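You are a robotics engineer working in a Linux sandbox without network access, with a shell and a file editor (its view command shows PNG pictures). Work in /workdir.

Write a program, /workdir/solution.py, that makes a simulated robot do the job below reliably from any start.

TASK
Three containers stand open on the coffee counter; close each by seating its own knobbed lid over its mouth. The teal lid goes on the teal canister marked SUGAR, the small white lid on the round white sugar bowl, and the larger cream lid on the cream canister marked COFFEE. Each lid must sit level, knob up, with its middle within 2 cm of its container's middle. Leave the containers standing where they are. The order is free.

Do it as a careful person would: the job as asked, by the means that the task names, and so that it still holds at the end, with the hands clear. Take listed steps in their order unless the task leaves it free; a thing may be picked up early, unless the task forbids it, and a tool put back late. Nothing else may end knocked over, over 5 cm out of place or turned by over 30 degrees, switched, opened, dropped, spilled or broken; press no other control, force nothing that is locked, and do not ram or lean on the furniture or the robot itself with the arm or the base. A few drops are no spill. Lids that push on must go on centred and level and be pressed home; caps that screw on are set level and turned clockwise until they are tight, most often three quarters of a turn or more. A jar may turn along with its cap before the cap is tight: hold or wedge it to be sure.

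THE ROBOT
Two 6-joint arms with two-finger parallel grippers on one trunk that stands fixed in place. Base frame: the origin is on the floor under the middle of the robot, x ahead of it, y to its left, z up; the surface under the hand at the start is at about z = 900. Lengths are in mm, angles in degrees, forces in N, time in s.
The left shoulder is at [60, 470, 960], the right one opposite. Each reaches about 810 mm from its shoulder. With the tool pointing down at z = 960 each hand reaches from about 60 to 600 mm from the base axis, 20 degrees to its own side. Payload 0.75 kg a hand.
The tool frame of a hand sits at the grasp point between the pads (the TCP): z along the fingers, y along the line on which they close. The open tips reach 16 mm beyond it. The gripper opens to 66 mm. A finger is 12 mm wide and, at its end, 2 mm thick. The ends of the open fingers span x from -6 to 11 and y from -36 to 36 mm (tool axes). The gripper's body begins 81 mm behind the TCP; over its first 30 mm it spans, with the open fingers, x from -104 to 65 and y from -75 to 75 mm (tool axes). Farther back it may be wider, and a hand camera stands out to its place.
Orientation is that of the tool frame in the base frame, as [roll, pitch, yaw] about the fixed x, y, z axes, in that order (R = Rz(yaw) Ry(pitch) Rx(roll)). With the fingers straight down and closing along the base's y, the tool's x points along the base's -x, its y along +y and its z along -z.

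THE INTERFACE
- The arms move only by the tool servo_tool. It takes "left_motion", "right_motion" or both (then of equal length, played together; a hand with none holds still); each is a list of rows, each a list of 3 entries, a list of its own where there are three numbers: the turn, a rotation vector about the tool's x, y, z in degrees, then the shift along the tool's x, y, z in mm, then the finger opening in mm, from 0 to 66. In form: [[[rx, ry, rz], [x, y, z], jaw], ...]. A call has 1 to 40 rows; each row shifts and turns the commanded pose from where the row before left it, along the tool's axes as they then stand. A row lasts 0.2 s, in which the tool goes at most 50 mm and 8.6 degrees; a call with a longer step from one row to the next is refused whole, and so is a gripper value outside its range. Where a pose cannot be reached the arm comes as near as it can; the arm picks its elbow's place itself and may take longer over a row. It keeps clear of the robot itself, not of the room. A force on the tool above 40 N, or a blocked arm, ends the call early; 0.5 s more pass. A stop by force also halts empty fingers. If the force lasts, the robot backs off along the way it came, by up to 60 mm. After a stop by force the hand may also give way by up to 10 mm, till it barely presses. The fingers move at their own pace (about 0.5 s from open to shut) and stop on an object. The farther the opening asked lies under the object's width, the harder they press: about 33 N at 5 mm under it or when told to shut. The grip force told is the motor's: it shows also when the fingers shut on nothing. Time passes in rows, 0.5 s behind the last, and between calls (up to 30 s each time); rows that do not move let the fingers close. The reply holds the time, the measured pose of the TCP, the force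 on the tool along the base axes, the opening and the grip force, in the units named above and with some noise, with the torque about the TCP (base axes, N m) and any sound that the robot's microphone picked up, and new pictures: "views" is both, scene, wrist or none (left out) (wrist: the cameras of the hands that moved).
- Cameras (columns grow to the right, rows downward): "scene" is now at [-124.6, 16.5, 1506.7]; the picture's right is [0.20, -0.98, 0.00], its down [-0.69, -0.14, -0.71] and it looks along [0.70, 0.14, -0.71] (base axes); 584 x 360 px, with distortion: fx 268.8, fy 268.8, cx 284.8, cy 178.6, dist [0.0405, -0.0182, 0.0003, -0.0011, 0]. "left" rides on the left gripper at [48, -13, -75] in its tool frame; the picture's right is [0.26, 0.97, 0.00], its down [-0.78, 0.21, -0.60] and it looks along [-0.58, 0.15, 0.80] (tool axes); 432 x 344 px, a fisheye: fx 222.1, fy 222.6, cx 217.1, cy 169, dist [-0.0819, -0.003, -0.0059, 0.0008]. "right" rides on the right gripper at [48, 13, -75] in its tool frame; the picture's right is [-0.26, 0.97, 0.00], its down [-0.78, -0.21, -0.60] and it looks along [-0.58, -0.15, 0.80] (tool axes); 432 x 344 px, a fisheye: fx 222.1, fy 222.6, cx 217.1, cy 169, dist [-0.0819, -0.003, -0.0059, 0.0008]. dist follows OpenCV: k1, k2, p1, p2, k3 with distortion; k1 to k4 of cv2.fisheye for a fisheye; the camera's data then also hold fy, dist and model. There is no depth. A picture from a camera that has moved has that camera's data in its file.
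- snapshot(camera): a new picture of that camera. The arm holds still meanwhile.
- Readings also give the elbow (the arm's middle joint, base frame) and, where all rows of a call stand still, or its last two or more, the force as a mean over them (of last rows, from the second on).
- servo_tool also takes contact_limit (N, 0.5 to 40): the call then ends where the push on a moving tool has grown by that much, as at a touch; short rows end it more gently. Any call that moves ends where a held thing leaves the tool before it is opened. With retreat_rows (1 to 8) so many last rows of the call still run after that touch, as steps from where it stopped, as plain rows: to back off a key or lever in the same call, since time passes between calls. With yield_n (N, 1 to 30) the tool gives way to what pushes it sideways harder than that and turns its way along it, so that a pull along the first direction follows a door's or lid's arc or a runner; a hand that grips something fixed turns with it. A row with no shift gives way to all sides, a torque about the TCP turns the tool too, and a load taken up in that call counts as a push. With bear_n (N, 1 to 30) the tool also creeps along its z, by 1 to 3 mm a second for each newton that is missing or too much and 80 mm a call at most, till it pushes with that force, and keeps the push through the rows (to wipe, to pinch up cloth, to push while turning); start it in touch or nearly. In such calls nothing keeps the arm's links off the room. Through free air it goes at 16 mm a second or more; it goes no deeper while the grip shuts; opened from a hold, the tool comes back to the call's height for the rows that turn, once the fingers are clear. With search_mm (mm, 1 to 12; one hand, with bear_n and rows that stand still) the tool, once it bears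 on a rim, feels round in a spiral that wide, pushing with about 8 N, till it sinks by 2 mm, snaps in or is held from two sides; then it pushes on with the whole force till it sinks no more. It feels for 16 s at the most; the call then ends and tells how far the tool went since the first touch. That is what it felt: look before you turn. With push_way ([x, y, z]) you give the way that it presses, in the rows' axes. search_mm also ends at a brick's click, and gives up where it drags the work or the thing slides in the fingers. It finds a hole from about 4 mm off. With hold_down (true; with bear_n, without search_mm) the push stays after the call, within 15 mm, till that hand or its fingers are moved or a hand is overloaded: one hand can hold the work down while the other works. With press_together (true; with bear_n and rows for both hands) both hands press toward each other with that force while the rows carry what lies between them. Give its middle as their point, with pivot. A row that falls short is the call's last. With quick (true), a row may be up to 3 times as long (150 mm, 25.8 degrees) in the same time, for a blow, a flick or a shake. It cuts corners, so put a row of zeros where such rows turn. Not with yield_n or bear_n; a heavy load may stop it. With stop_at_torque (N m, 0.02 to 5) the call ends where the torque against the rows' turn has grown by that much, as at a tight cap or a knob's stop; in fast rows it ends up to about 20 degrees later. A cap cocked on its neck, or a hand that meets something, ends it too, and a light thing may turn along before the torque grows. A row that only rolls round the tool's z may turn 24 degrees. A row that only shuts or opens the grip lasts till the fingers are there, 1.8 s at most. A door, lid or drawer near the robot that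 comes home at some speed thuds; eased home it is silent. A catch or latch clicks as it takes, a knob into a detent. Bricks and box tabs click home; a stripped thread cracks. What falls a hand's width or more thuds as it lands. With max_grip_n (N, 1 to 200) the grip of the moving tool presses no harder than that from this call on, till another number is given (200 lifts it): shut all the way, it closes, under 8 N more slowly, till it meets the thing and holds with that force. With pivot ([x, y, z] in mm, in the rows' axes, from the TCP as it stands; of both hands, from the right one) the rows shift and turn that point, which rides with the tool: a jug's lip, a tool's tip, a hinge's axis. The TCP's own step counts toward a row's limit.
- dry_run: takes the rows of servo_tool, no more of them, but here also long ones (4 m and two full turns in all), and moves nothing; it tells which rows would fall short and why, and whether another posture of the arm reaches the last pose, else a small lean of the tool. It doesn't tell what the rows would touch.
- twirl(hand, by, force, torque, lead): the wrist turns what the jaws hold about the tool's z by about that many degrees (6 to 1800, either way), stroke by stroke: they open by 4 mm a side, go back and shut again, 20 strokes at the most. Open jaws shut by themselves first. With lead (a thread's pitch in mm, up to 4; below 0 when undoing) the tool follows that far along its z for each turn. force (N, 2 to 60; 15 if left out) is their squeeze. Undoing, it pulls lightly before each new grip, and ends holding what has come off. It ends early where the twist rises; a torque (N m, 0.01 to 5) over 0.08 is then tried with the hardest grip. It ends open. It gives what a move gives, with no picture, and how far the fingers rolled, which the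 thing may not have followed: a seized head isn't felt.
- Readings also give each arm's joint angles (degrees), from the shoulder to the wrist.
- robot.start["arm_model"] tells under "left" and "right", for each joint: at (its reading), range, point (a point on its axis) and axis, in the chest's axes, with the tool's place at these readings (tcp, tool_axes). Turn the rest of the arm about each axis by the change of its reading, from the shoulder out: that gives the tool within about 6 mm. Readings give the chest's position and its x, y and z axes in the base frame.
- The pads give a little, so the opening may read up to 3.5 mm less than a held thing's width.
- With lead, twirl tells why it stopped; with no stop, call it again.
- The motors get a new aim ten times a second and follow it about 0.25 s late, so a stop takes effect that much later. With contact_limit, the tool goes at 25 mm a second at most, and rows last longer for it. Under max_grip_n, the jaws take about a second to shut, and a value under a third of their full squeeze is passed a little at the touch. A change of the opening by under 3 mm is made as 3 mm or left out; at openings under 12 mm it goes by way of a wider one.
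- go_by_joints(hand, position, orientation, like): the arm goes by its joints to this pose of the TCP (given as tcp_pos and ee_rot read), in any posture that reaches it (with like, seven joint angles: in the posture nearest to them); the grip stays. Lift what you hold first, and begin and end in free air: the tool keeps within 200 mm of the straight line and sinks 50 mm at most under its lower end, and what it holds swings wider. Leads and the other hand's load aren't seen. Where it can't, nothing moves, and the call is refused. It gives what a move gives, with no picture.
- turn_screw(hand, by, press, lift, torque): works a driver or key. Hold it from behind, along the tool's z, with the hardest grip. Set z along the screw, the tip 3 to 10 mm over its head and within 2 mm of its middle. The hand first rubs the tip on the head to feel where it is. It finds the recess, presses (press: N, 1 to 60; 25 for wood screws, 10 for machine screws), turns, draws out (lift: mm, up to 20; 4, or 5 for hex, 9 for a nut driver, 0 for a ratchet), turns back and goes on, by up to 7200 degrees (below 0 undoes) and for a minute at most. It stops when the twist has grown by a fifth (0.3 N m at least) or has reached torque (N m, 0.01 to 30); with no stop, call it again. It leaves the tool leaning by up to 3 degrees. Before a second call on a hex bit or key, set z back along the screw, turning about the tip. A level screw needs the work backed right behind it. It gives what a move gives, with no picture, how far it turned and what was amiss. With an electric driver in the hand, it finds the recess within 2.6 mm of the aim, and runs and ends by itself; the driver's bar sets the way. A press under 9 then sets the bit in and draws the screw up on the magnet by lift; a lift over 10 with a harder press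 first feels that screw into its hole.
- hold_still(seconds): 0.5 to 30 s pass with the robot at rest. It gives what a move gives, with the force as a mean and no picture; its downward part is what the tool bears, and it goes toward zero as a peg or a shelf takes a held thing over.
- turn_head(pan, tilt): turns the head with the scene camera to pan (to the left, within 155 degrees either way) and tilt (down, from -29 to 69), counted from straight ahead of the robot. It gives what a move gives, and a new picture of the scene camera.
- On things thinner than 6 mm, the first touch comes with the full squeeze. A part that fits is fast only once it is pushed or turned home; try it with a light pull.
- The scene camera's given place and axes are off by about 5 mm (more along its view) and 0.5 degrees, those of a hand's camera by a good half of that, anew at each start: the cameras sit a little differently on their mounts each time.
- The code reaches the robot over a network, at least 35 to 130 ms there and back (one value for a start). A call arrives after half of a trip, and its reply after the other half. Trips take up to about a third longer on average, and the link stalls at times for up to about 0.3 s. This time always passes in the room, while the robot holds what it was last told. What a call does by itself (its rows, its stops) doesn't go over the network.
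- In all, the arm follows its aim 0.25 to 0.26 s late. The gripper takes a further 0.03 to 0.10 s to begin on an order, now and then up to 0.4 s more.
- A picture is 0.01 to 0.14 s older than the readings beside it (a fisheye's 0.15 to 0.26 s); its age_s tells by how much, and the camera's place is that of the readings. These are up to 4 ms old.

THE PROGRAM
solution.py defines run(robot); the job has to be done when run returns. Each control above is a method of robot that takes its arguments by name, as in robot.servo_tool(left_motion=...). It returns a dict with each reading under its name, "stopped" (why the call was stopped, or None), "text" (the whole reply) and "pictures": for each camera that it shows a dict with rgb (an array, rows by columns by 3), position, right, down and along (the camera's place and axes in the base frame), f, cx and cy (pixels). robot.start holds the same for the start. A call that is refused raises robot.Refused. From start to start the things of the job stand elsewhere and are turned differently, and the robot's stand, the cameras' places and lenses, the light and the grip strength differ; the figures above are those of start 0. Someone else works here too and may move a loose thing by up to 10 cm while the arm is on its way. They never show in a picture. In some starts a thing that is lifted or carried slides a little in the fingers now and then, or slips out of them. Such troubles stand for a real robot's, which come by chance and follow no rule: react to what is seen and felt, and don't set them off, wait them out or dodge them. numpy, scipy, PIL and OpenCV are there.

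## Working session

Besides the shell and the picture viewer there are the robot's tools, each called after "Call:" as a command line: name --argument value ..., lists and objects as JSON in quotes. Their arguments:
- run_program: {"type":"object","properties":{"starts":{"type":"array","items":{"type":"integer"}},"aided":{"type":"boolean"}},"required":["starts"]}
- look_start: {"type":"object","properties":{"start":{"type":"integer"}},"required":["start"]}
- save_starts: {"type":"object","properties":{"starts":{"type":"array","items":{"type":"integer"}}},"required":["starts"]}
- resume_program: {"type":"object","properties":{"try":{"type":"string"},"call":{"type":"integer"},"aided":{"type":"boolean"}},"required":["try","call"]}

Start 0 reads:
t: 0.0
left_tcp_pos: [275.4, 92.5, 1116.6]
left_ee_rot: [179.3, -0.5, 179.9]
left_force: [-0.4, 0.2, -0.7]
left_torque: [-0.05, -0.05, 0.02]
left_finger_gap: 65.9
left_grip_force: 0.0
left_joint angles: [60.2, 18.5, 0.0, 53.9, 0.1, 108.4, 60.2]
left_elbow: [135.0, 338.0, 1226.1]
right_tcp_pos: [304.9, -180.4, 1117.9]
right_ee_rot: [-179.4, -0.4, -180.0]
right_force: [-0.6, 0.4, 0.6]
right_torque: [-0.04, 0.01, -0.04]
right_finger_gap: 65.9
right_grip_force: 0.0
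right_joint angles: [49.8, 5.7, 0.0, 71.8, 0.0, 103.2, 49.7]
right_elbow: [117.0, -402.0, 1253.1]
chest position: [-0.1, -0.0, 960.0]
chest axes: [[1.0, -0.0002, 0.0], [0.0002, 1.0, 0.0], [0.0, 0.0, 1.0]]
head pan, tilt: [11.3, 44.8]
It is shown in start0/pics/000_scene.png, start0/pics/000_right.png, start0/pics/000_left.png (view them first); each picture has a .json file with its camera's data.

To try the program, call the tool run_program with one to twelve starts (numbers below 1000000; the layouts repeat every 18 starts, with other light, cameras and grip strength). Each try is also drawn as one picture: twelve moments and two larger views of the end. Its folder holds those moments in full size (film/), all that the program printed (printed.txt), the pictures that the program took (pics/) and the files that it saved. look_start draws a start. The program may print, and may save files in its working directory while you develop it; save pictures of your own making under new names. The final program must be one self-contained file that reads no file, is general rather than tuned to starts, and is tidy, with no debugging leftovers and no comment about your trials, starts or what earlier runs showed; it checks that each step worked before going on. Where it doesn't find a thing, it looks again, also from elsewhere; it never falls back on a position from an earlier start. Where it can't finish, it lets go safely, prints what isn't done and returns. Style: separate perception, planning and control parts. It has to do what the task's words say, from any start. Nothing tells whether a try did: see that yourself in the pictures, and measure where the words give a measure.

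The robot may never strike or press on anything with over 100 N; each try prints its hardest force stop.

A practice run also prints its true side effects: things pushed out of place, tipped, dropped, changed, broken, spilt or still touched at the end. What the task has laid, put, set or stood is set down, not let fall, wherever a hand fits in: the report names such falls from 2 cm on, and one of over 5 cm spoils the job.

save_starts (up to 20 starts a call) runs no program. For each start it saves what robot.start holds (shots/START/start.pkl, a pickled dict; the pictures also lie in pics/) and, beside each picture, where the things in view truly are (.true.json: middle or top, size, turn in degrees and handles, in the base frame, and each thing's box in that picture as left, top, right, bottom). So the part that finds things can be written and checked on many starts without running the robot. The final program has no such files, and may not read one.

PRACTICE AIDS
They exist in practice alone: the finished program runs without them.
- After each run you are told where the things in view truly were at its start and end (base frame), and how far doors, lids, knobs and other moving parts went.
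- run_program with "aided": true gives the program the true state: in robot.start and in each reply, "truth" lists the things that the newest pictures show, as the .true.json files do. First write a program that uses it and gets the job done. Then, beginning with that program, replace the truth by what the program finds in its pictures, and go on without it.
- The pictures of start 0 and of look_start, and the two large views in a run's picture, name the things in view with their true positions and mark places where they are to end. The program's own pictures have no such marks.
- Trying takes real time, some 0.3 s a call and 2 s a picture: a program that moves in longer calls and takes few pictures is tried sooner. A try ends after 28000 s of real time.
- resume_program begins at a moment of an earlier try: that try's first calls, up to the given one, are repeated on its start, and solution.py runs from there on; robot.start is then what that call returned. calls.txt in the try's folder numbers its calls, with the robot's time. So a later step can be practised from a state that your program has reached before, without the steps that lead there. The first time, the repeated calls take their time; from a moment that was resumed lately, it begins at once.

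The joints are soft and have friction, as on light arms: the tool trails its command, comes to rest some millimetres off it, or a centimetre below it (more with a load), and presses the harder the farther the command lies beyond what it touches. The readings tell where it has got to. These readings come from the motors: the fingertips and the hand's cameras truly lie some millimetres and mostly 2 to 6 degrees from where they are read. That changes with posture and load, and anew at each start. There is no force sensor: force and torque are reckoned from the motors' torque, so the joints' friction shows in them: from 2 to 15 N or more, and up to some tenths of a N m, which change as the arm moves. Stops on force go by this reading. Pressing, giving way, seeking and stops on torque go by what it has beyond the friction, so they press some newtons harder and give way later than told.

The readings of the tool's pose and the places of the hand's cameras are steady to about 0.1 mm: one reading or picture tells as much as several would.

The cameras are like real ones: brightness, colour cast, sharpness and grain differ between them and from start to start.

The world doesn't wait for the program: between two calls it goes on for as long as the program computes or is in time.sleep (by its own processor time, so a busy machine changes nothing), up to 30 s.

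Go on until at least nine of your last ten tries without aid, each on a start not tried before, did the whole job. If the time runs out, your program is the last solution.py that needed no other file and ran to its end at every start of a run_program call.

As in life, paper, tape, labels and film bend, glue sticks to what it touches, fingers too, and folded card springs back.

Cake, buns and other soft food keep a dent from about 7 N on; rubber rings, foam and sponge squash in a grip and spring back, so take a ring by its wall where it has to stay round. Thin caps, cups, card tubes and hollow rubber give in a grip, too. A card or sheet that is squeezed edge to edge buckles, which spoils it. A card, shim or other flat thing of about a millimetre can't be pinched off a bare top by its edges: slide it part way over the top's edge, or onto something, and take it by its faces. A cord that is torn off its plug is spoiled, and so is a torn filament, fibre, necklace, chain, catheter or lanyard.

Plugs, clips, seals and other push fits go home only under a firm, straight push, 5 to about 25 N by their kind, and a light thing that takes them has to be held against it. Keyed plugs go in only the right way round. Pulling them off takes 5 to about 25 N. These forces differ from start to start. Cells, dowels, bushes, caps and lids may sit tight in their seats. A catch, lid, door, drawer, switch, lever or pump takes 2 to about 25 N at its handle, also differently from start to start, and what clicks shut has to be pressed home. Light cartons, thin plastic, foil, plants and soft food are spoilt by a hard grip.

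```bash
cd /workdir; ls -laR . | head -50; cat start0/pics/*.json; nproc; free -g; python3 -c "import cv2, numpy, scipy; print(cv2.__version__, numpy.__version__, scipy.__version__)"; pip list 2>/dev/null
```

```text
.:
total 16
drwxr-xr-x  4 agent agent 4096 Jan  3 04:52 .
drwxr-xr-x 22 root  root  4096 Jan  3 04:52 ..
drwxr-xr-x  2 agent agent 4096 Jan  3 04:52 pics
drwxr-xr-x  3 agent agent 4096 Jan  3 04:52 start0

./pics:
total 8
drwxr-xr-x 2 agent agent 4096 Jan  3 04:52 .
drwxr-xr-x 4 agent agent 4096 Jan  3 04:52 ..

./start0:
total 12
drwxr-xr-x 3 agent agent 4096 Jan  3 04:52 .
drwxr-xr-x 4 agent agent 4096 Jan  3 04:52 ..
drwxr-xr-x 2 agent agent 4096 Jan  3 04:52 pics

./start0/pics:
total 700
drwxr-xr-x 2 agent agent   4096 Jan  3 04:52 .
drwxr-xr-x 3 agent agent   4096 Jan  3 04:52 ..
-rw-r--r-- 1 agent agent    271 Jan  1  1970 000_left.json
-rw-r--r-- 1 agent agent 197917 Jan  1  1970 000_left.png
-rw-r--r-- 1 agent agent    276 Jan  1  1970 000_right.json
-rw-r--r-- 1 agent agent 179949 Jan  1  1970 000_right.png
-rw-r--r-- 1 agent agent    274 Jan  1  1970 000_scene.json
-rw-r--r-- 1 agent agent 312128 Jan  1  1970 000_scene.png
{"position": [226.9, 78.4, 1191.0], "right": [-0.2524, 0.9675, 0.0138], "down": [0.7821, 0.1955, 0.5917], "along": [0.5698, 0.1602, -0.806], "f": 222.1, "cx": 217.1, "cy": 169.0, "fy": 222.6, "dist": [-0.0819, -0.003, -0.0059, 0.0008], "model": "fisheye", "age_s": 0.225}{"position": [257.8, -167.5, 1192.0], "right": [0.2578, 0.9661, -0.0119], "down": [0.7804, -0.2009, 0.5922], "along": [0.5698, -0.1619, -0.8057], "f": 222.1, "cx": 217.1, "cy": 169.0, "fy": 222.6, "dist": [-0.0819, -0.003, -0.0059, 0.0008], "model": "fisheye", "age_s": 0.233}{"position": [-124.6, 16.5, 1506.7], "right": [0.1953, -0.9807, 0.0], "down": [-0.6916,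 -0.1377, -0.709], "along": [0.6953, 0.1384, -0.7052], "f": 268.8, "cx": 284.8, "cy": 178.6, "fy": 268.8, "dist": [0.0405, -0.0182, 0.0003, -0.0011, 0], "model": "radial", "age_s": 0.027}2
               total        used        free      shared  buff/cache   available
Mem:               3           0           3           0           0           3
Swap:              0           0           0
4.12.0 2.3.5 1.16.1
```

View /workdir/start0/pics/000_scene.png

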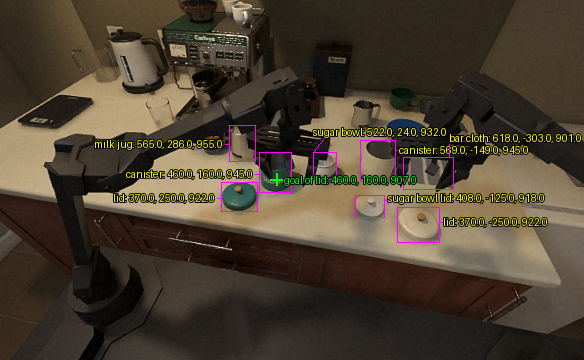

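View /workdir/start0/pics/000_left.png

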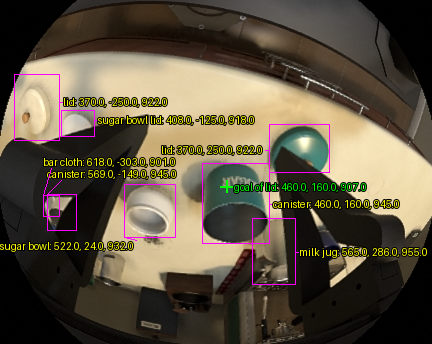

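View /workdir/start0/pics/000_right.png

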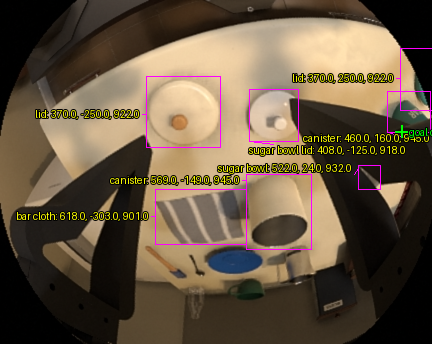

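Call:
save_starts --starts '[0,1,2,3,4,5,6,7,8,9,10,11,12,13,14,15,16,17]'

```text
shots/0: start.pkl, pics/000_scene.true.json, pics/000_right.true.json, pics/000_left.true.json
shots/1: start.pkl, pics/000_scene.true.json, pics/000_right.true.json, pics/000_left.true.json
shots/2: start.pkl, pics/000_scene.true.json, pics/000_right.true.json, pics/000_left.true.json
shots/3: start.pkl, pics/000_scene.true.json, pics/000_right.true.json, pics/000_left.true.json
shots/4: start.pkl, pics/000_scene.true.json, pics/000_right.true.json, pics/000_left.true.json
shots/5: start.pkl, pics/000_scene.true.json, pics/000_right.true.json, pics/000_left.true.json
shots/6: start.pkl, pics/000_scene.true.json, pics/000_right.true.json, pics/000_left.true.json
shots/7: start.pkl, pics/000_scene.true.json, pics/000_right.true.json, pics/000_left.true.json
shots/8: start.pkl, pics/000_scene.true.json, pics/000_right.true.json, pics/000_left.true.json
shots/9: start.pkl, pics/000_scene.true.json, pics/000_right.true.json, pics/000_left.true.json
shots/10: start.pkl, pics/000_scene.true.json, pics/000_right.true.json, pics/000_left.true.json
shots/11: start.pkl, pics/000_scene.true.json, pics/000_right.true.json, pics/000_left.true.json
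shots/12: start.pkl, pics/000_scene.true.json, pics/000_right.true.json, pics/000_left.true.json
shots/13: start.pkl, pics/000_scene.true.json, pics/000_right.true.json, pics/000_left.true.json
shots/14: start.pkl, pics/000_scene.true.json, pics/000_right.true.json, pics/000_left.true.json
shots/15: start.pkl, pics/000_scene.true.json, pics/000_right.true.json, pics/000_left.true.json
shots/16: start.pkl, pics/000_scene.true.json, pics/000_right.true.json, pics/000_left.true.json
shots/17: start.pkl, pics/000_scene.true.json, pics/000_right.true.json, pics/000_left.true.json
```

```bash
cd /workdir; ls -la shots/0 shots/0/pics; cat shots/0/pics/000_scene.true.json; echo; python3 -c "
import pickle
d=pickle.load(open('shots/0/start.pkl','rb'))
for k,v in d.items():
    if k=='pictures':
        for c,p in v.items(): print(c,{a:(b if a!='rgb' else (b.shape,b.dtype)) for a,b in p.items()})
    else: print(repr(k),':',v)
"
```

```text
shots/0:
total 1504
drwxr-xr-x  3 agent agent    4096 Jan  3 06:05 .
drwxr-xr-x 20 agent agent    4096 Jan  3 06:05 ..
drwxr-xr-x  2 agent agent    4096 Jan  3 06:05 pics
-rw-r--r--  1 agent agent 1527340 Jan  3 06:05 start.pkl

shots/0/pics:
total 708
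drwxr-xr-x 2 agent agent   4096 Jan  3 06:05 .
drwxr-xr-x 3 agent agent   4096 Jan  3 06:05 ..
-rw-r--r-- 1 agent agent    271 Jan  1  1970 000_left.json
-rw-r--r-- 1 agent agent 191407 Jan  1  1970 000_left.png
-rw-r--r-- 1 agent agent   1683 Jan  1  1970 000_left.true.json
-rw-r--r-- 1 agent agent    276 Jan  1  1970 000_right.json
-rw-r--r-- 1 agent agent 176399 Jan  1  1970 000_right.png
-rw-r--r-- 1 agent agent   1659 Jan  1  1970 000_right.true.json
-rw-r--r-- 1 agent agent    274 Jan  1  1970 000_scene.json
-rw-r--r-- 1 agent agent 315830 Jan  1  1970 000_scene.png
-rw-r--r-- 1 agent agent   1692 Jan  1  1970 000_scene.true.json
{"time_s": 0.0, "things": [{"name": "lid", "centre": [370.0, 250.0, 922.0], "size": [101.0, 101.0, 44.0], "yaw": -90.0, "tilt": 0, "foot_top_z": [900.0, 944.0], "handles": [[370.0, 250.0, 939.0]], "box": [221, 182, 257, 211]}, {"name": "canister", "centre": [460.0, 160.0, 945.0], "size": [96.0, 96.0, 90.0], "yaw": -90.0, "tilt": 0, "foot_top_z": [900.0, 990.0], "box": [259, 152, 291, 192]}, {"name": "sugar bowl lid", "centre": [408.0, -125.0, 918.0], "size": [78.0, 78.0, 36.0], "yaw": -157.0, "tilt": 0, "foot_top_z": [900.0, 936.0], "handles": [[408.0, -125.0, 932.0]], "box": [355, 195, 384, 217]}, {"name": "sugar bowl", "centre": [522.0, 24.0, 932.0], "size": [89.0, 89.0, 65.0], "yaw": 129.0, "tilt": 0, "foot_top_z": [900.0, 965.0], "box": [313, 152, 336, 179]}, {"name": "lid", "centre": [370.0, -250.0, 922.0], "size": [101.0, 101.0, 44.0], "yaw": -90.0, "tilt": 0, "foot_top_z": [900.0, 944.0], "handles": [[370.0, -250.0, 939.0]], "box": [397, 207, 439, 242]}, {"name": "canister", "centre": [569.0, -149.0, 945.0], "size": [96.0, 96.0, 90.0], "yaw": 87.0, "tilt": 0, "foot_top_z": [900.0, 990.0], "box": [360, 140, 395, 181]}, {"name": "milk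 jug", "centre": [565.0, 286.0, 955.0], "size": [133.0, 88.0, 110.0], "yaw": -118.0, "tilt": 0, "foot_top_z": [900.0, 1010.0], "handles": [[535.0, 230.0, 966.0]], "box": [229, 125, 255, 161]}, {"name": "bar cloth", "centre": [618.0, -303.0, 901.0], "corners": [[698.0, -225.0, 901.0], [539.0, -218.0, 901.0], [534.0, -377.0, 901.0], [693.0, -384.0, 903.0]], "top_z": 903.0, "own_corners": [[539.0, -218.0, 901.0], [534.0, -377.0, 901.0], [693.0, -384.0, 903.0], [698.0, -225.0, 901.0]], "lies_open": 1.0, "box": [403, 157, 453, 189]}]}
'stopped' : None
'text' : t: 0.0
left_tcp_pos: [275.4, 92.5, 1116.6]
left_ee_rot: [179.3, -0.5, 179.9]
left_force: [-0.4, 0.2, -0.7]
left_torque: [-0.05, -0.05, 0.02]
left_finger_gap: 65.9
left_grip_force: 0.0
left_joint angles: [60.2, 18.5, 0.0, 53.9, 0.1, 108.4, 60.2]
left_elbow: [135.0, 338.0, 1226.1]
right_tcp_pos: [304.9, -180.4, 1117.9]
right_ee_rot: [-179.4, -0.4, -180.0]
right_force: [-0.6, 0.4, 0.6]
right_torque: [-0.04, 0.01, -0.04]
right_finger_gap: 65.9
right_grip_force: 0.0
right_joint angles: [49.8, 5.7, 0.0, 71.8, 0.0, 103.2, 49.7]
right_elbow: [117.0, -402.0, 1253.1]
chest position: [-0.1, -0.0, 960.0]
chest axes: [[1.0, -0.0002, 0.0], [0.0002, 1.0, 0.0], [0.0, 0.0, 1.0]]
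head pan, tilt: [11.3, 44.8]
't' : 0.0
'left_tcp_pos' : [275.4, 92.5, 1116.6]
'left_ee_rot' : [179.3, -0.5, 179.9]
'left_force' : [-0.4, 0.2, -0.7]
'left_torque' : [-0.05, -0.05, 0.02]
'left_finger_gap' : 65.9
'left_grip_force' : 0.0
'left_joint angles' : [60.2, 18.5, 0.0, 53.9, 0.1, 108.4, 60.2]
'left_elbow' : [135.0, 338.0, 1226.1]
'right_tcp_pos' : [304.9, -180.4, 1117.9]
'right_ee_rot' : [-179.4, -0.4, -180.0]
'right_force' : [-0.6, 0.4, 0.6]
'right_torque' : [-0.04, 0.01, -0.04]
'right_finger_gap' : 65.9
'right_grip_force' : 0.0
'right_joint angles' : [49.8, 5.7, 0.0, 71.8, 0.0, 103.2, 49.7]
'right_elbow' : [117.0, -402.0, 1253.1]
'chest position' : [-0.1, -0.0, 960.0]
'chest axes' : [[1.0, -0.0002, 0.0], [0.0002, 1.0, 0.0], [0.0, 0.0, 1.0]]
'head pan, tilt' : [11.3, 44.8]
scene {'position': array([-124.6,   16.5, 1506.7]), 'right': array([ 0.1953, -0.9807,  0.    ]), 'down': array([-0.6916, -0.1377, -0.709 ]), 'along': array([ 0.6953,  0.1384, -0.7052]), 'f': 268.8, 'cx': 284.8, 'cy': 178.6, 'fy': 268.8, 'dist': array([ 0.0405, -0.0182,  0.0003, -0.0011,  0.    ]), 'model': 'radial', 'age_s': 0.027, 'rgb': ((360, 584, 3), dtype('uint8'))}
right {'position': array([ 257.8, -167.5, 1192. ]), 'right': array([ 0.2578,  0.9661, -0.0119]), 'down': array([ 0.7804, -0.2009,  0.5922]), 'along': array([ 0.5698, -0.1619, -0.8057]), 'f': 222.1, 'cx': 217.1, 'cy': 169.0, 'fy': 222.6, 'dist': array([-0.0819, -0.003 , -0.0059,  0.0008]), 'model': 'fisheye', 'age_s': 0.233, 'rgb': ((344, 432, 3), dtype('uint8'))}
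left {'position': array([ 226.9,   78.4, 1191. ]), 'right': array([-0.2524,  0.9675,  0.0138]), 'down': array([0.7821, 0.1955, 0.5917]), 'along': array([ 0.5698,  0.1602, -0.806 ]), 'f': 222.1, 'cx': 217.1, 'cy': 169.0, 'fy': 222.6, 'dist': array([-0.0819, -0.003 , -0.0059,  0.0008]), 'model': 'fisheye', 'age_s': 0.225, 'rgb': ((344, 432, 3), dtype('uint8'))}
'arm_model' : {'left': {'at': [60.25, 18.5, 0.0, 53.91, 0.13, 108.45, 60.16], 'range': [[-175.0, 175.0], [-104.0, 70.0], [0.0, 0.0], [2.0, 178.0], [-175.0, 175.0], [-105.0, 126.0], [-175.0, 175.0]], 'point': [[60.0, 470.0, -48.0], [60.0, 470.0, 0.0], [60.0, 470.0, 0.0], [135.3, 338.3, 265.6], [229.9, 172.8, 326.0], [277.2, 90.1, 356.3], [276.2, 91.3, 251.5]], 'axis': [[0.0, 0.0, -1.0], [0.8682, 0.4963, 0.0], [0.0, 0.0, 0.0], [0.8682, 0.4963, 0.0], [-0.4731, 0.8276, -0.3022], [0.8685, 0.4957, -0.0021], [0.0092, -0.0119, 0.9999]], 'slides': [False, False, False, False, False, False, False], 'tcp': [275.4, 92.4, 156.5], 'tool_axes': [[-1.0, 0.0014, 0.0085], [0.0015, 0.9999, 0.0119], [-0.0084, 0.0119, -0.9999]]}, 'right': {'at': [49.77, 5.67, 0.0, 71.83, 0.01, 103.25, 49.72], 'range': [[-175.0, 175.0], [-104.0, 70.0], [0.0, 0.0], [2.0, 178.0], [-175.0, 175.0], [-105.0, 126.0], [-175.0, 175.0]], 'point': [[60.0, -470.0, -48.1], [60.0, -470.0, 0.0], [60.0, -470.0, 0.0], [117.4, -402.1, 292.7], [243.5, -253.1, 335.9], [306.6, -178.5, 357.6], [305.7, -179.5, 252.9]], 'axis': [[0.0, 0.0, 1.0], [-0.7635, 0.6458, 0.0], [0.0, 0.0, 0.0], [-0.7635, 0.6458, 0.0], [0.6305, 0.7454, 0.2165], [-0.7635, 0.6458, 0.0002], [-0.0086, -0.0098, -0.9999]], 'slides': [False, False, False, False, False, False, False], 'tcp': [304.9, -180.5, 157.9], 'tool_axes': [[-1.0, -0.0002, 0.0078], [-0.0002, 1.0, -0.0098], [-0.0078, -0.0098, -0.9999]]}}
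```

```bash
cd /workdir; cat > tools_list.py <<'E'
import json,pickle,sys,glob
for s in (map(int,sys.argv[1:]) if len(sys.argv)>1 else range(18)):
    d=pickle.load(open(f'shots/{s}/start.pkl','rb'))
    print('==',s,'L',d['left_tcp_pos'],'R',d['right_tcp_pos'],'head',d['head pan, tilt'],d['pictures']['scene']['position'],d['pictures']['scene']['f'],d['pictures']['scene']['rgb'].shape,d['pictures']['left']['rgb'].shape,d['pictures']['left']['f'], d['chest position'])
    seen=set()
    for c in ['scene','left','right']:
        for t in json.load(open(f'shots/{s}/pics/000_{c}.true.json'))['things']:
            k=(t['name'],tuple(t['centre']))
            if k in seen: continue
            seen.add(k)
            print('   ',c,t['name'],t['centre'],t.get('size'),t.get('yaw'),t.get('foot_top_z'),t.get('handles'))
E
python3 tools_list.py
python3 -c "
from PIL import Image
for g in range(3):
    im=Image.new('RGB',(584*3,360*2*3//2))
    im=Image.new('RGB',(876*2,540*3))
    for i in range(6):
        a=Image.open(f'shots/{g*6+i}/pics/000_scene.png').resize((876,540),Image.LANCZOS)
        im.paste(a,((i%2)*876,(i//2)*540))
    im.save(f'/tmp/m{g}.png')
"
```

```text
== 0 L [275.4, 92.5, 1116.6] R [304.9, -180.4, 1117.9] head [11.3, 44.8] [-124.6   16.5 1506.7] 268.8 (360, 584, 3) (344, 432, 3) 222.1 [-0.1, -0.0, 960.0]
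    scene lid [370.0, 250.0, 922.0] [101.0, 101.0, 44.0] -90.0 [900.0, 944.0] [[370.0, 250.0, 939.0]]
    scene canister [460.0, 160.0, 945.0] [96.0, 96.0, 90.0] -90.0 [900.0, 990.0] None
    scene sugar bowl lid [408.0, -125.0, 918.0] [78.0, 78.0, 36.0] -157.0 [900.0, 936.0] [[408.0, -125.0, 932.0]]
    scene sugar bowl [522.0, 24.0, 932.0] [89.0, 89.0, 65.0] 129.0 [900.0, 965.0] None
    scene lid [370.0, -250.0, 922.0] [101.0, 101.0, 44.0] -90.0 [900.0, 944.0] [[370.0, -250.0, 939.0]]
    scene canister [569.0, -149.0, 945.0] [96.0, 96.0, 90.0] 87.0 [900.0, 990.0] None
    scene milk jug [565.0, 286.0, 955.0] [133.0, 88.0, 110.0] -118.0 [900.0, 1010.0] [[535.0, 230.0, 966.0]]
    scene bar cloth [618.0, -303.0, 901.0] None None None None
== 1 L [271.0, 103.7, 1117.4] R [257.5, -133.1, 1118.3] head [-5.3, 54.1] [-132.2   -6.9 1494. ] 251.3 (360, 584, 3) (344, 432, 3) 222.1 [0.1, -0.0, 960.0]
    scene lid [370.0, 250.0, 922.0] [101.0, 101.0, 44.0] -90.0 [900.0, 944.0] [[370.0, 250.0, 939.0]]
    scene canister [564.0, 130.0, 945.0] [96.0, 96.0, 90.0] 5.0 [900.0, 990.0] None
    scene sugar bowl lid [334.0, 51.0, 918.0] [78.0, 78.0, 36.0] 53.0 [900.0, 936.0] [[334.0, 51.0, 932.0]]
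    scene sugar bowl [465.0, -14.0, 932.0] [89.0, 89.0, 65.0] -147.0 [900.0, 965.0] None
    scene lid [370.0, -250.0, 922.0] [101.0, 101.0, 44.0] -90.0 [900.0, 944.0] [[370.0, -250.0, 939.0]]
    scene canister [502.0, -152.0, 945.0] [96.0, 96.0, 90.0] 174.0 [900.0, 990.0] None
    scene milk jug [565.0, 287.0, 955.0] [133.0, 88.0, 110.0] -118.0 [900.0, 1010.0] [[535.0, 230.0, 966.0]]
== 2 L [396.7, 470.2, 1114.2] R [378.1, -360.0, 1118.0] head [-19.9, 43.8] [-127.2  -28.9 1508.3] 255.1 (360, 584, 3) (344, 432, 3) 222.1 [-0.1, 0.1, 960.1]
    scene lid [320.0, 150.0, 922.0] [101.0, 101.0, 44.0] -90.0 [900.0, 944.0] [[320.0, 150.0, 939.0]]
    scene canister [330.0, 19.0, 945.0] [96.0, 96.0, 90.0] 48.0 [900.0, 990.0] None
    scene sugar bowl lid [296.0, -191.0, 918.0] [78.0, 78.0, 36.0] -93.0 [900.0, 936.0] [[296.0, -191.0, 932.0]]
    scene sugar bowl [487.0, -81.0, 932.0] [89.0, 89.0, 65.0] -155.0 [900.0, 965.0] None
    scene lid [320.0, -350.0, 922.0] [101.0, 101.0, 44.0] -90.0 [900.0, 944.0] [[320.0, -350.0, 939.0]]
    scene canister [453.0, -251.0, 945.0] [96.0, 96.0, 90.0] -95.0 [900.0, 990.0] None
    scene blue latte cup [526.0, 334.0, 932.0] [135.0, 100.0, 65.0] 110.0 [900.0, 965.0] None
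    scene grind button [646.0, 374.0, 1168.0] None None None None
    scene power button [652.0, 374.0, 1192.0] None None None None
    scene dose dial [643.0, 331.0, 1176.0] None None None [[639.0, 331.0, 1177.0]]
    scene bar cloth [568.0, -403.0, 901.0] None None None None
    scene tumbler [635.0, 560.0, 946.0] [80.0, 78.0, 92.0] -90.0 [900.0, 992.0] None
    scene program button [649.0, 286.0, 1180.0] None None None None
    scene portafilter [635.0, 286.0, 1104.0] [68.0, 186.0, 63.0] -104.0 [1073.0, 1135.0] [[596.0, 296.0, 1096.0]]
    scene one-cup button [649.0, 255.0, 1180.0] None None None None
    scene drip tray [674.0, 331.0, 935.0] [268.0, 150.0, 52.0] -90.0 [909.0, 961.0] None
== 3 L [282.7, 66.1, 1116.7] R [271.1, -229.1, 1155.7] head [-10.8, 48.1] [-127.4  -15.2 1502. ] 272.5 (360, 584, 3) (344, 432, 3) 222.1 [0.5, -0.1, 960.2]
    scene lid [370.0, 150.0, 922.0] [101.0, 101.0, 44.0] -90.0 [900.0, 944.0] [[370.0, 150.0, 939.0]]
    scene canister [460.0, 60.0, 945.0] [96.0, 96.0, 90.0] -90.0 [900.0, 990.0] None
    scene sugar bowl lid [402.0, -195.0, 918.0] [78.0, 78.0, 36.0] 80.0 [900.0, 936.0] [[402.0, -195.0, 932.0]]
    scene sugar bowl [483.0, -63.0, 932.0] [89.0, 89.0, 65.0] -105.0 [900.0, 965.0] None
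    scene lid [370.0, -350.0, 922.0] [101.0, 101.0, 44.0] -90.0 [900.0, 944.0] [[370.0, -350.0, 939.0]]
    scene canister [574.0, -254.0, 945.0] [96.0, 96.0, 90.0] -103.0 [900.0, 990.0] None
    scene milk jug [565.0, 187.0, 955.0] [133.0, 88.0, 110.0] -118.0 [900.0, 1010.0] [[535.0, 130.0, 966.0]]
    scene blue latte cup [576.0, 334.0, 932.0] [135.0, 100.0, 65.0] 110.0 [900.0, 965.0] None
    scene steam wand [707.0, 204.0, 1097.0] None None None [[708.0, 204.0, 1098.0]]
    scene two-cup button [699.0, 224.0, 1180.0] None None None None
    scene top coffee cabinet drawer [505.0, 250.0, 771.0] None None None [[260.0, 250.0, 789.0]]
== 4 L [284.5, 57.1, 1116.8] R [296.1, -195.5, 1119.1] head [-8.5, 53.8] [-132.5  -11.2 1494.3] 287.2 (360, 584, 3) (344, 432, 3) 222.1 [0.1, 0.1, 960.2]
    scene lid [320.0, 200.0, 922.0] [101.0, 101.0, 44.0] -90.0 [900.0, 944.0] [[320.0, 200.0, 939.0]]
    scene canister [410.0, 110.0, 945.0] [96.0, 96.0, 90.0] -90.0 [900.0, 990.0] None
    scene sugar bowl lid [259.0, -48.0, 918.0] [78.0, 78.0, 36.0] -93.0 [900.0, 936.0] [[259.0, -48.0, 932.0]]
    scene sugar bowl [486.0, -41.0, 932.0] [89.0, 89.0, 65.0] -36.0 [900.0, 965.0] None
    scene lid [320.0, -300.0, 922.0] [101.0, 101.0, 44.0] -90.0 [900.0, 944.0] [[320.0, -300.0, 939.0]]
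    scene canister [407.0, -171.0, 945.0] [96.0, 96.0, 90.0] -97.0 [900.0, 990.0] None
    scene milk jug [515.0, 237.0, 955.0] [133.0, 88.0, 110.0] -118.0 [900.0, 1010.0] [[485.0, 180.0, 966.0]]
    scene bar cloth [568.0, -353.0, 901.0] None None None None
    scene steam wand [657.0, 254.0, 1097.0] None None None [[658.0, 254.0, 1098.0]]
    scene two-cup button [649.0, 274.0, 1180.0] None None None None
    scene blue latte cup [526.0, 384.0, 932.0] [135.0, 100.0, 65.0] 110.0 [900.0, 965.0] None
    scene one-cup button [649.0, 305.0, 1180.0] None None None None
== 5 L [273.2, 98.9, 1139.4] R [297.8, -192.5, 1118.3] head [-2.5, 50.7] [-128.4   -3.4 1498.5] 280.7 (360, 584, 3) (344, 432, 3) 222.1 [-0.1, -0.2, 959.8]
    scene lid [320.0, 200.0, 922.0] [101.0, 101.0, 44.0] -90.0 [900.0, 944.0] [[320.0, 200.0, 939.0]]
    scene canister [513.0, 75.0, 945.0] [96.0, 96.0, 90.0] -80.0 [900.0, 990.0] None
    scene sugar bowl lid [278.0, -86.0, 918.0] [78.0, 78.0, 36.0] -104.0 [900.0, 936.0] [[278.0, -86.0, 932.0]]
    scene sugar bowl [516.0, -67.0, 932.0] [89.0, 89.0, 65.0] -115.0 [900.0, 965.0] None
    scene lid [320.0, -300.0, 922.0] [101.0, 101.0, 44.0] -90.0 [900.0, 944.0] [[320.0, -300.0, 939.0]]
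    scene canister [519.0, -200.0, 945.0] [96.0, 96.0, 90.0] 75.0 [900.0, 990.0] None
    scene milk jug [515.0, 237.0, 955.0] [133.0, 88.0, 110.0] -118.0 [900.0, 1010.0] [[485.0, 180.0, 966.0]]
    scene bar cloth [568.0, -353.0, 901.0] None None None None
    scene two-cup button [649.0, 274.0, 1180.0] None None None None
    scene steam wand [657.0, 254.0, 1097.0] None None None [[658.0, 254.0, 1098.0]]
    scene blue latte cup [526.0, 384.0, 932.0] [135.0, 100.0, 65.0] 110.0 [900.0, 965.0] None
    scene one-cup button [649.0, 305.0, 1180.0] None None None None
== 6 L [262.5, 124.4, 1118.0] R [260.3, -129.2, 1116.9] head [-10.9, 55.2] [-129.4  -15.  1485.1] 270.6 (360, 584, 3) (344, 432, 3) 222.1 [0.1, -0.1, 959.9]
    scene lid [320.0, 250.0, 922.0] [101.0, 101.0, 44.0] -90.0 [900.0, 944.0] [[320.0, 250.0, 939.0]]
    scene canister [484.0, 106.0, 945.0] [96.0, 96.0, 90.0] -103.0 [900.0, 990.0] None
    scene sugar bowl lid [275.0, -4.0, 918.0] [78.0, 78.0, 36.0] 118.0 [900.0, 936.0] [[275.0, -4.0, 932.0]]
    scene sugar bowl [422.0, -44.0, 932.0] [89.0, 89.0, 65.0] 81.0 [900.0, 965.0] None
    scene lid [320.0, -250.0, 922.0] [101.0, 101.0, 44.0] -90.0 [900.0, 944.0] [[320.0, -250.0, 939.0]]
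    scene canister [410.0, -160.0, 945.0] [96.0, 96.0, 90.0] -90.0 [900.0, 990.0] None
    scene milk jug [515.0, 287.0, 955.0] [133.0, 88.0, 110.0] -118.0 [900.0, 1010.0] [[485.0, 230.0, 966.0]]
    scene bar cloth [568.0, -303.0, 901.0] None None None None
    scene steam wand [657.0, 304.0, 1097.0] None None None [[658.0, 304.0, 1098.0]]
    scene two-cup button [649.0, 324.0, 1180.0] None None None None
    scene blue latte cup [526.0, 434.0, 932.0] [135.0, 100.0, 65.0] 110.0 [900.0, 965.0] None
== 7 L [273.6, 98.1, 1118.1] R [304.9, -180.6, 1117.7] head [-7.3, 40.4] [-120.3  -11.1 1513.4] 249.7 (360, 584, 3) (344, 432, 3) 222.1 [-0.1, 0.0, 960.1]
    scene lid [370.0, 200.0, 922.0] [101.0, 101.0, 44.0] -90.0 [900.0, 944.0] [[370.0, 200.0, 939.0]]
    scene canister [429.0, 84.0, 945.0] [96.0, 96.0, 90.0] 96.0 [900.0, 990.0] None
    scene sugar bowl lid [311.0, -74.0, 918.0] [78.0, 78.0, 36.0] 59.0 [900.0, 936.0] [[311.0, -74.0, 932.0]]
    scene sugar bowl [597.0, -19.0, 932.0] [89.0, 89.0, 65.0] 134.0 [900.0, 965.0] None
    scene lid [370.0, -300.0, 922.0] [101.0, 101.0, 44.0] -90.0 [900.0, 944.0] [[370.0, -300.0, 939.0]]
    scene canister [542.0, -192.0, 945.0] [96.0, 96.0, 90.0] 19.0 [900.0, 990.0] None
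    scene milk jug [565.0, 236.0, 955.0] [133.0, 88.0, 110.0] -118.0 [900.0, 1010.0] [[535.0, 180.0, 966.0]]
    scene bar cloth [618.0, -353.0, 901.0] None None None None
== 8 L [264.0, 120.1, 1117.5] R [284.7, -60.2, 1116.3] head [6.2, 47.7] [-126.     8.7 1502.7] 236.7 (360, 584, 3) (344, 432, 3) 222.1 [-0.1, -0.1, 960.1]
    scene lid [420.0, 300.0, 922.0] [101.0, 101.0, 44.0] -90.0 [900.0, 944.0] [[420.0, 300.0, 939.0]]
    scene canister [466.0, 135.0, 945.0] [96.0, 96.0, 90.0] -172.0 [900.0, 990.0] None
    scene sugar bowl lid [433.0, 12.0, 918.0] [78.0, 78.0, 36.0] -22.0 [900.0, 936.0] [[433.0, 12.0, 932.0]]
    scene sugar bowl [624.0, 117.0, 932.0] [89.0, 89.0, 65.0] -78.0 [900.0, 965.0] None
    scene lid [420.0, -200.0, 922.0] [101.0, 101.0, 44.0] -90.0 [900.0, 944.0] [[420.0, -200.0, 939.0]]
    scene canister [593.0, -12.0, 945.0] [96.0, 96.0, 90.0] 14.0 [900.0, 990.0] None
== 9 L [283.7, 61.6, 1117.6] R [282.8, -214.0, 1118.1] head [-0.1, 40.9] [-1.1840e+02 -1.0000e-01  1.5113e+03] 298.5 (360, 584, 3) (344, 432, 3) 222.1 [0.0, 0.0, 960.1]
    scene lid [320.0, 200.0, 922.0] [101.0, 101.0, 44.0] -90.0 [900.0, 944.0] [[320.0, 200.0, 939.0]]
    scene canister [363.0, -6.0, 945.0] [96.0, 96.0, 90.0] 58.0 [900.0, 990.0] None
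    scene sugar bowl lid [283.0, -169.0, 918.0] [78.0, 78.0, 36.0] -122.0 [900.0, 936.0] [[283.0, -169.0, 932.0]]
    scene sugar bowl [498.0, -55.0, 932.0] [89.0, 89.0, 65.0] -171.0 [900.0, 965.0] None
    scene lid [320.0, -300.0, 922.0] [101.0, 101.0, 44.0] -90.0 [900.0, 944.0] [[320.0, -300.0, 939.0]]
    scene canister [485.0, -198.0, 945.0] [96.0, 96.0, 90.0] 156.0 [900.0, 990.0] None
    scene milk jug [515.0, 236.0, 955.0] [133.0, 88.0, 110.0] -118.0 [900.0, 1010.0] [[485.0, 180.0, 966.0]]
    scene bar cloth [568.0, -353.0, 901.0] None None None None
    scene steam wand [657.0, 253.0, 1097.0] None None None [[658.0, 254.0, 1098.0]]
    scene two-cup button [649.0, 274.0, 1180.0] None None None None
    scene blue latte cup [526.0, 384.0, 932.0] [135.0, 100.0, 65.0] 110.0 [900.0, 965.0] None
    scene one-cup button [649.0, 305.0, 1180.0] None None None None
== 10 L [260.6, 129.7, 1117.9] R [260.0, -129.6, 1117.6] head [11.4, 44.5] [-124.4   16.7 1507.2] 251.9 (360, 584, 3) (344, 432, 3) 222.1 [-0.1, 0.0, 960.0]
    scene lid [320.0, 250.0, 922.0] [101.0, 101.0, 44.0] -90.0 [900.0, 944.0] [[320.0, 250.0, 939.0]]
    scene canister [466.0, 129.0, 945.0] [96.0, 96.0, 90.0] -27.0 [900.0, 990.0] None
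    scene sugar bowl lid [280.0, 79.0, 918.0] [78.0, 78.0, 36.0] 26.0 [900.0, 936.0] [[280.0, 79.0, 932.0]]
    scene sugar bowl [421.0, -23.0, 932.0] [89.0, 89.0, 65.0] 143.0 [900.0, 965.0] None
    scene lid [320.0, -250.0, 922.0] [101.0, 101.0, 44.0] -90.0 [900.0, 944.0] [[320.0, -250.0, 939.0]]
    scene canister [410.0, -160.0, 945.0] [96.0, 96.0, 90.0] -90.0 [900.0, 990.0] None
    scene milk jug [515.0, 286.0, 955.0] [133.0, 88.0, 110.0] -118.0 [900.0, 1010.0] [[485.0, 230.0, 966.0]]
    scene bar cloth [568.0, -303.0, 901.0] None None None None
    scene steam wand [657.0, 303.0, 1097.0] None None None [[658.0, 304.0, 1098.0]]
    scene two-cup button [649.0, 324.0, 1180.0] None None None None
    scene blue latte cup [526.0, 434.0, 932.0] [135.0, 100.0, 65.0] 110.0 [900.0, 965.0] None
== 11 L [396.6, 469.6, 1111.9] R [330.1, -256.6, 1117.9] head [-4.6, 54.6] [-132.7   -6.  1493.2] 281.0 (360, 584, 3) (344, 432, 3) 222.1 [0.1, -0.0, 960.1]
    scene lid [320.0, 150.0, 922.0] [101.0, 101.0, 44.0] -90.0 [900.0, 944.0] [[320.0, 150.0, 939.0]]
    scene canister [421.0, 32.0, 945.0] [96.0, 96.0, 90.0] 171.0 [900.0, 990.0] None
    scene sugar bowl lid [354.0, -103.0, 918.0] [78.0, 78.0, 36.0] 7.0 [900.0, 936.0] [[354.0, -103.0, 932.0]]
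    scene sugar bowl [483.0, -111.0, 932.0] [89.0, 89.0, 65.0] -41.0 [900.0, 965.0] None
    scene lid [320.0, -350.0, 922.0] [101.0, 101.0, 44.0] -90.0 [900.0, 944.0] [[320.0, -350.0, 939.0]]
    scene canister [461.0, -268.0, 945.0] [96.0, 96.0, 90.0] 179.0 [900.0, 990.0] None
    scene blue latte cup [526.0, 334.0, 932.0] [135.0, 100.0, 65.0] 110.0 [900.0, 965.0] None
    scene grind button [646.0, 374.0, 1168.0] None None None None
    scene power button [652.0, 374.0, 1192.0] None None None None
    scene dose dial [643.0, 331.0, 1176.0] None None None [[639.0, 331.0, 1177.0]]
    scene tumbler [635.0, 560.0, 946.0] [80.0, 78.0, 92.0] -90.0 [900.0, 992.0] None
    scene program button [649.0, 286.0, 1180.0] None None None None
    scene portafilter [635.0, 286.0, 1104.0] [68.0, 186.0, 63.0] -104.0 [1073.0, 1135.0] [[595.0, 296.0, 1096.0]]
    scene drip tray [674.0, 331.0, 935.0] [268.0, 150.0, 52.0] -90.0 [909.0, 961.0] None
    scene dosing cup [707.0, 401.0, 1001.0] [59.0, 58.0, 80.0] -90.0 [961.0, 1041.0] None
    scene one-cup button [649.0, 255.0, 1180.0] None None None None
== 12 L [300.3, 470.7, 1157.5] R [286.9, -208.5, 1144.9] head [-11.2, 46.4] [-126.   -16.1 1504.6] 281.2 (360, 584, 3) (344, 432, 3) 222.1 [0.1, 0.1, 959.9]
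    scene lid [370.0, 150.0, 922.0] [101.0, 101.0, 44.0] -90.0 [900.0, 944.0] [[370.0, 150.0, 939.0]]
    scene canister [460.0, 60.0, 945.0] [96.0, 96.0, 90.0] -90.0 [900.0, 990.0] None
    scene sugar bowl lid [323.0, -167.0, 918.0] [78.0, 78.0, 36.0] 14.0 [900.0, 936.0] [[323.0, -167.0, 932.0]]
    scene sugar bowl [531.0, -88.0, 932.0] [89.0, 89.0, 65.0] -114.0 [900.0, 965.0] None
    scene lid [370.0, -350.0, 922.0] [101.0, 101.0, 44.0] -90.0 [900.0, 944.0] [[370.0, -350.0, 939.0]]
    scene canister [523.0, -252.0, 945.0] [96.0, 96.0, 90.0] -8.0 [900.0, 990.0] None
    scene blue latte cup [576.0, 334.0, 932.0] [135.0, 100.0, 65.0] 110.0 [900.0, 965.0] None
    scene grind button [696.0, 374.0, 1168.0] None None None None
    scene power button [702.0, 374.0, 1192.0] None None None None
    scene dose dial [693.0, 331.0, 1176.0] None None None [[689.0, 331.0, 1177.0]]
    scene milk jug [565.0, 187.0, 955.0] [133.0, 88.0, 110.0] -118.0 [900.0, 1010.0] [[535.0, 130.0, 966.0]]
    scene program button [699.0, 286.0, 1180.0] None None None None
== 13 L [283.9, 61.8, 1116.9] R [307.5, -176.9, 1118.0] head [-3.7, 36.5] [-117.1   -5.7 1519.4] 254.5 (360, 584, 3) (344, 432, 3) 222.1 [0.2, -0.1, 960.2]
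    scene lid [370.0, 150.0, 922.0] [101.0, 101.0, 44.0] -90.0 [900.0, 944.0] [[370.0, 150.0, 939.0]]
    scene canister [460.0, 60.0, 945.0] [96.0, 96.0, 90.0] -90.0 [900.0, 990.0] None
    scene sugar bowl lid [334.0, -52.0, 918.0] [78.0, 78.0, 36.0] -128.0 [900.0, 936.0] [[334.0, -52.0, 932.0]]
    scene sugar bowl [543.0, -92.0, 932.0] [89.0, 89.0, 65.0] 37.0 [900.0, 965.0] None
    scene lid [370.0, -350.0, 922.0] [101.0, 101.0, 44.0] -90.0 [900.0, 944.0] [[370.0, -350.0, 939.0]]
    scene canister [500.0, -231.0, 945.0] [96.0, 96.0, 90.0] 64.0 [900.0, 990.0] None
    scene milk jug [565.0, 186.0, 955.0] [133.0, 88.0, 110.0] -118.0 [900.0, 1010.0] [[535.0, 130.0, 966.0]]
    scene blue latte cup [576.0, 334.0, 932.0] [135.0, 100.0, 65.0] 110.0 [900.0, 965.0] None
    scene bar cloth [618.0, -403.0, 901.0] None None None None
    scene steam wand [707.0, 203.0, 1097.0] None None None [[708.0, 204.0, 1098.0]]
    scene two-cup button [699.0, 224.0, 1180.0] None None None None
    scene top coffee cabinet drawer [505.0, 250.0, 771.0] None None None [[260.0, 250.0, 789.0]]
== 14 L [283.2, 65.3, 1116.7] R [300.9, -187.9, 1118.7] head [-6.1, 50.8] [-128.9   -8.3 1498.3] 301.5 (360, 584, 3) (344, 432, 3) 222.1 [-0.2, 0.0, 960.1]
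    scene lid [370.0, 200.0, 922.0] [101.0, 101.0, 44.0] -90.0 [900.0, 944.0] [[370.0, 200.0, 939.0]]
    scene canister [401.0, 51.0, 945.0] [96.0, 96.0, 90.0] -172.0 [900.0, 990.0] None
    scene sugar bowl lid [327.0, -67.0, 918.0] [78.0, 78.0, 36.0] -155.0 [900.0, 936.0] [[327.0, -67.0, 932.0]]
    scene sugar bowl [555.0, -27.0, 932.0] [89.0, 89.0, 65.0] -142.0 [900.0, 965.0] None
    scene lid [370.0, -300.0, 922.0] [101.0, 101.0, 44.0] -90.0 [900.0, 944.0] [[370.0, -300.0, 939.0]]
    scene canister [509.0, -201.0, 945.0] [96.0, 96.0, 90.0] -149.0 [900.0, 990.0] None
    scene milk jug [565.0, 237.0, 955.0] [133.0, 88.0, 110.0] -118.0 [900.0, 1010.0] [[535.0, 180.0, 966.0]]
    scene bar cloth [618.0, -353.0, 901.0] None None None None
== 15 L [278.2, 82.5, 1117.0] R [285.7, -210.2, 1118.6] head [-1.8, 42.0] [-120.8   -2.7 1511. ] 249.8 (360, 584, 3) (344, 432, 3) 222.1 [-0.1, 0.0, 960.1]
    scene lid [320.0, 200.0, 922.0] [101.0, 101.0, 44.0] -90.0 [900.0, 944.0] [[320.0, 200.0, 939.0]]
    scene canister [442.0, 73.0, 945.0] [96.0, 96.0, 90.0] -17.0 [900.0, 990.0] None
    scene sugar bowl lid [280.0, -29.0, 918.0] [78.0, 78.0, 36.0] -52.0 [900.0, 936.0] [[280.0, -29.0, 932.0]]
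    scene sugar bowl [470.0, -71.0, 932.0] [89.0, 89.0, 65.0] -51.0 [900.0, 965.0] None
    scene lid [320.0, -300.0, 922.0] [101.0, 101.0, 44.0] -90.0 [900.0, 944.0] [[320.0, -300.0, 939.0]]
    scene canister [410.0, -210.0, 945.0] [96.0, 96.0, 90.0] -90.0 [900.0, 990.0] None
    scene milk jug [515.0, 236.0, 955.0] [133.0, 88.0, 110.0] -118.0 [900.0, 1010.0] [[485.0, 180.0, 966.0]]
    scene bar cloth [568.0, -353.0, 901.0] None None None None
    scene steam wand [657.0, 253.0, 1097.0] None None None [[658.0, 254.0, 1098.0]]
    scene two-cup button [649.0, 274.0, 1180.0] None None None None
    scene blue latte cup [526.0, 384.0, 932.0] [135.0, 100.0, 65.0] 110.0 [900.0, 965.0] None
    scene one-cup button [649.0, 305.0, 1180.0] None None None None
    scene top coffee cabinet drawer [455.0, 300.0, 771.0] None None None [[210.0, 300.0, 789.0]]
== 16 L [304.9, 181.7, 1117.3] R [274.6, -95.4, 1117.2] head [-1.2, 36.6] [-117.    -1.9 1519.3] 243.7 (360, 584, 3) (344, 432, 3) 222.1 [0.0, 0.1, 960.0]
    scene lid [370.0, 350.0, 922.0] [101.0, 101.0, 44.0] -90.0 [900.0, 944.0] [[370.0, 350.0, 939.0]]
    scene canister [383.0, 186.0, 945.0] [96.0, 96.0, 90.0] 165.0 [900.0, 990.0] None
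    scene sugar bowl lid [327.0, 42.0, 918.0] [78.0, 78.0, 36.0] 68.0 [900.0, 936.0] [[327.0, 42.0, 932.0]]
    scene sugar bowl [554.0, 52.0, 932.0] [89.0, 89.0, 65.0] 90.0 [900.0, 965.0] None
    scene lid [370.0, -150.0, 922.0] [101.0, 101.0, 44.0] -90.0 [900.0, 944.0] [[370.0, -150.0, 939.0]]
    scene canister [489.0, -62.0, 945.0] [96.0, 96.0, 90.0] -81.0 [900.0, 990.0] None
    scene milk jug [565.0, 387.0, 955.0] [133.0, 88.0, 110.0] -118.0 [900.0, 1010.0] [[535.0, 330.0, 966.0]]
    scene bar cloth [618.0, -203.0, 901.0] None None None None
== 17 L [269.9, 106.7, 1117.6] R [260.1, -128.4, 1117.9] head [-15.5, 51.8] [-132.3  -20.7 1496.9] 272.8 (360, 584, 3) (344, 432, 3) 222.1 [0.1, -0.1, 959.8]
    scene lid [320.0, 200.0, 922.0] [101.0, 101.0, 44.0] -90.0 [900.0, 944.0] [[320.0, 200.0, 939.0]]
    scene canister [440.0, 69.0, 945.0] [96.0, 96.0, 90.0] 169.0 [900.0, 990.0] None
    scene sugar bowl lid [259.0, -50.0, 918.0] [78.0, 78.0, 36.0] 149.0 [900.0, 936.0] [[259.0, -50.0, 932.0]]
    scene sugar bowl [558.0, -29.0, 932.0] [89.0, 89.0, 65.0] 94.0 [900.0, 965.0] None
    scene lid [320.0, -300.0, 922.0] [101.0, 101.0, 44.0] -90.0 [900.0, 944.0] [[320.0, -300.0, 939.0]]
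    scene canister [407.0, -119.0, 945.0] [96.0, 96.0, 90.0] 118.0 [900.0, 990.0] None
    scene milk jug [515.0, 237.0, 955.0] [133.0, 88.0, 110.0] -118.0 [900.0, 1010.0] [[485.0, 180.0, 966.0]]
    scene steam wand [657.0, 254.0, 1097.0] None None None [[658.0, 254.0, 1098.0]]
    scene blue latte cup [526.0, 384.0, 932.0] [135.0, 100.0, 65.0] 110.0 [900.0, 965.0] None
    scene two-cup button [649.0, 274.0, 1180.0] None None None None
    scene one-cup button [649.0, 305.0, 1180.0] None None None None
    scene top coffee cabinet drawer [455.0, 300.0, 771.0] None None None [[210.0, 300.0, 789.0]]
    scene bar cloth [568.0, -353.0, 901.0] None None None None
    scene program button [649.0, 336.0, 1180.0] None None None None
```

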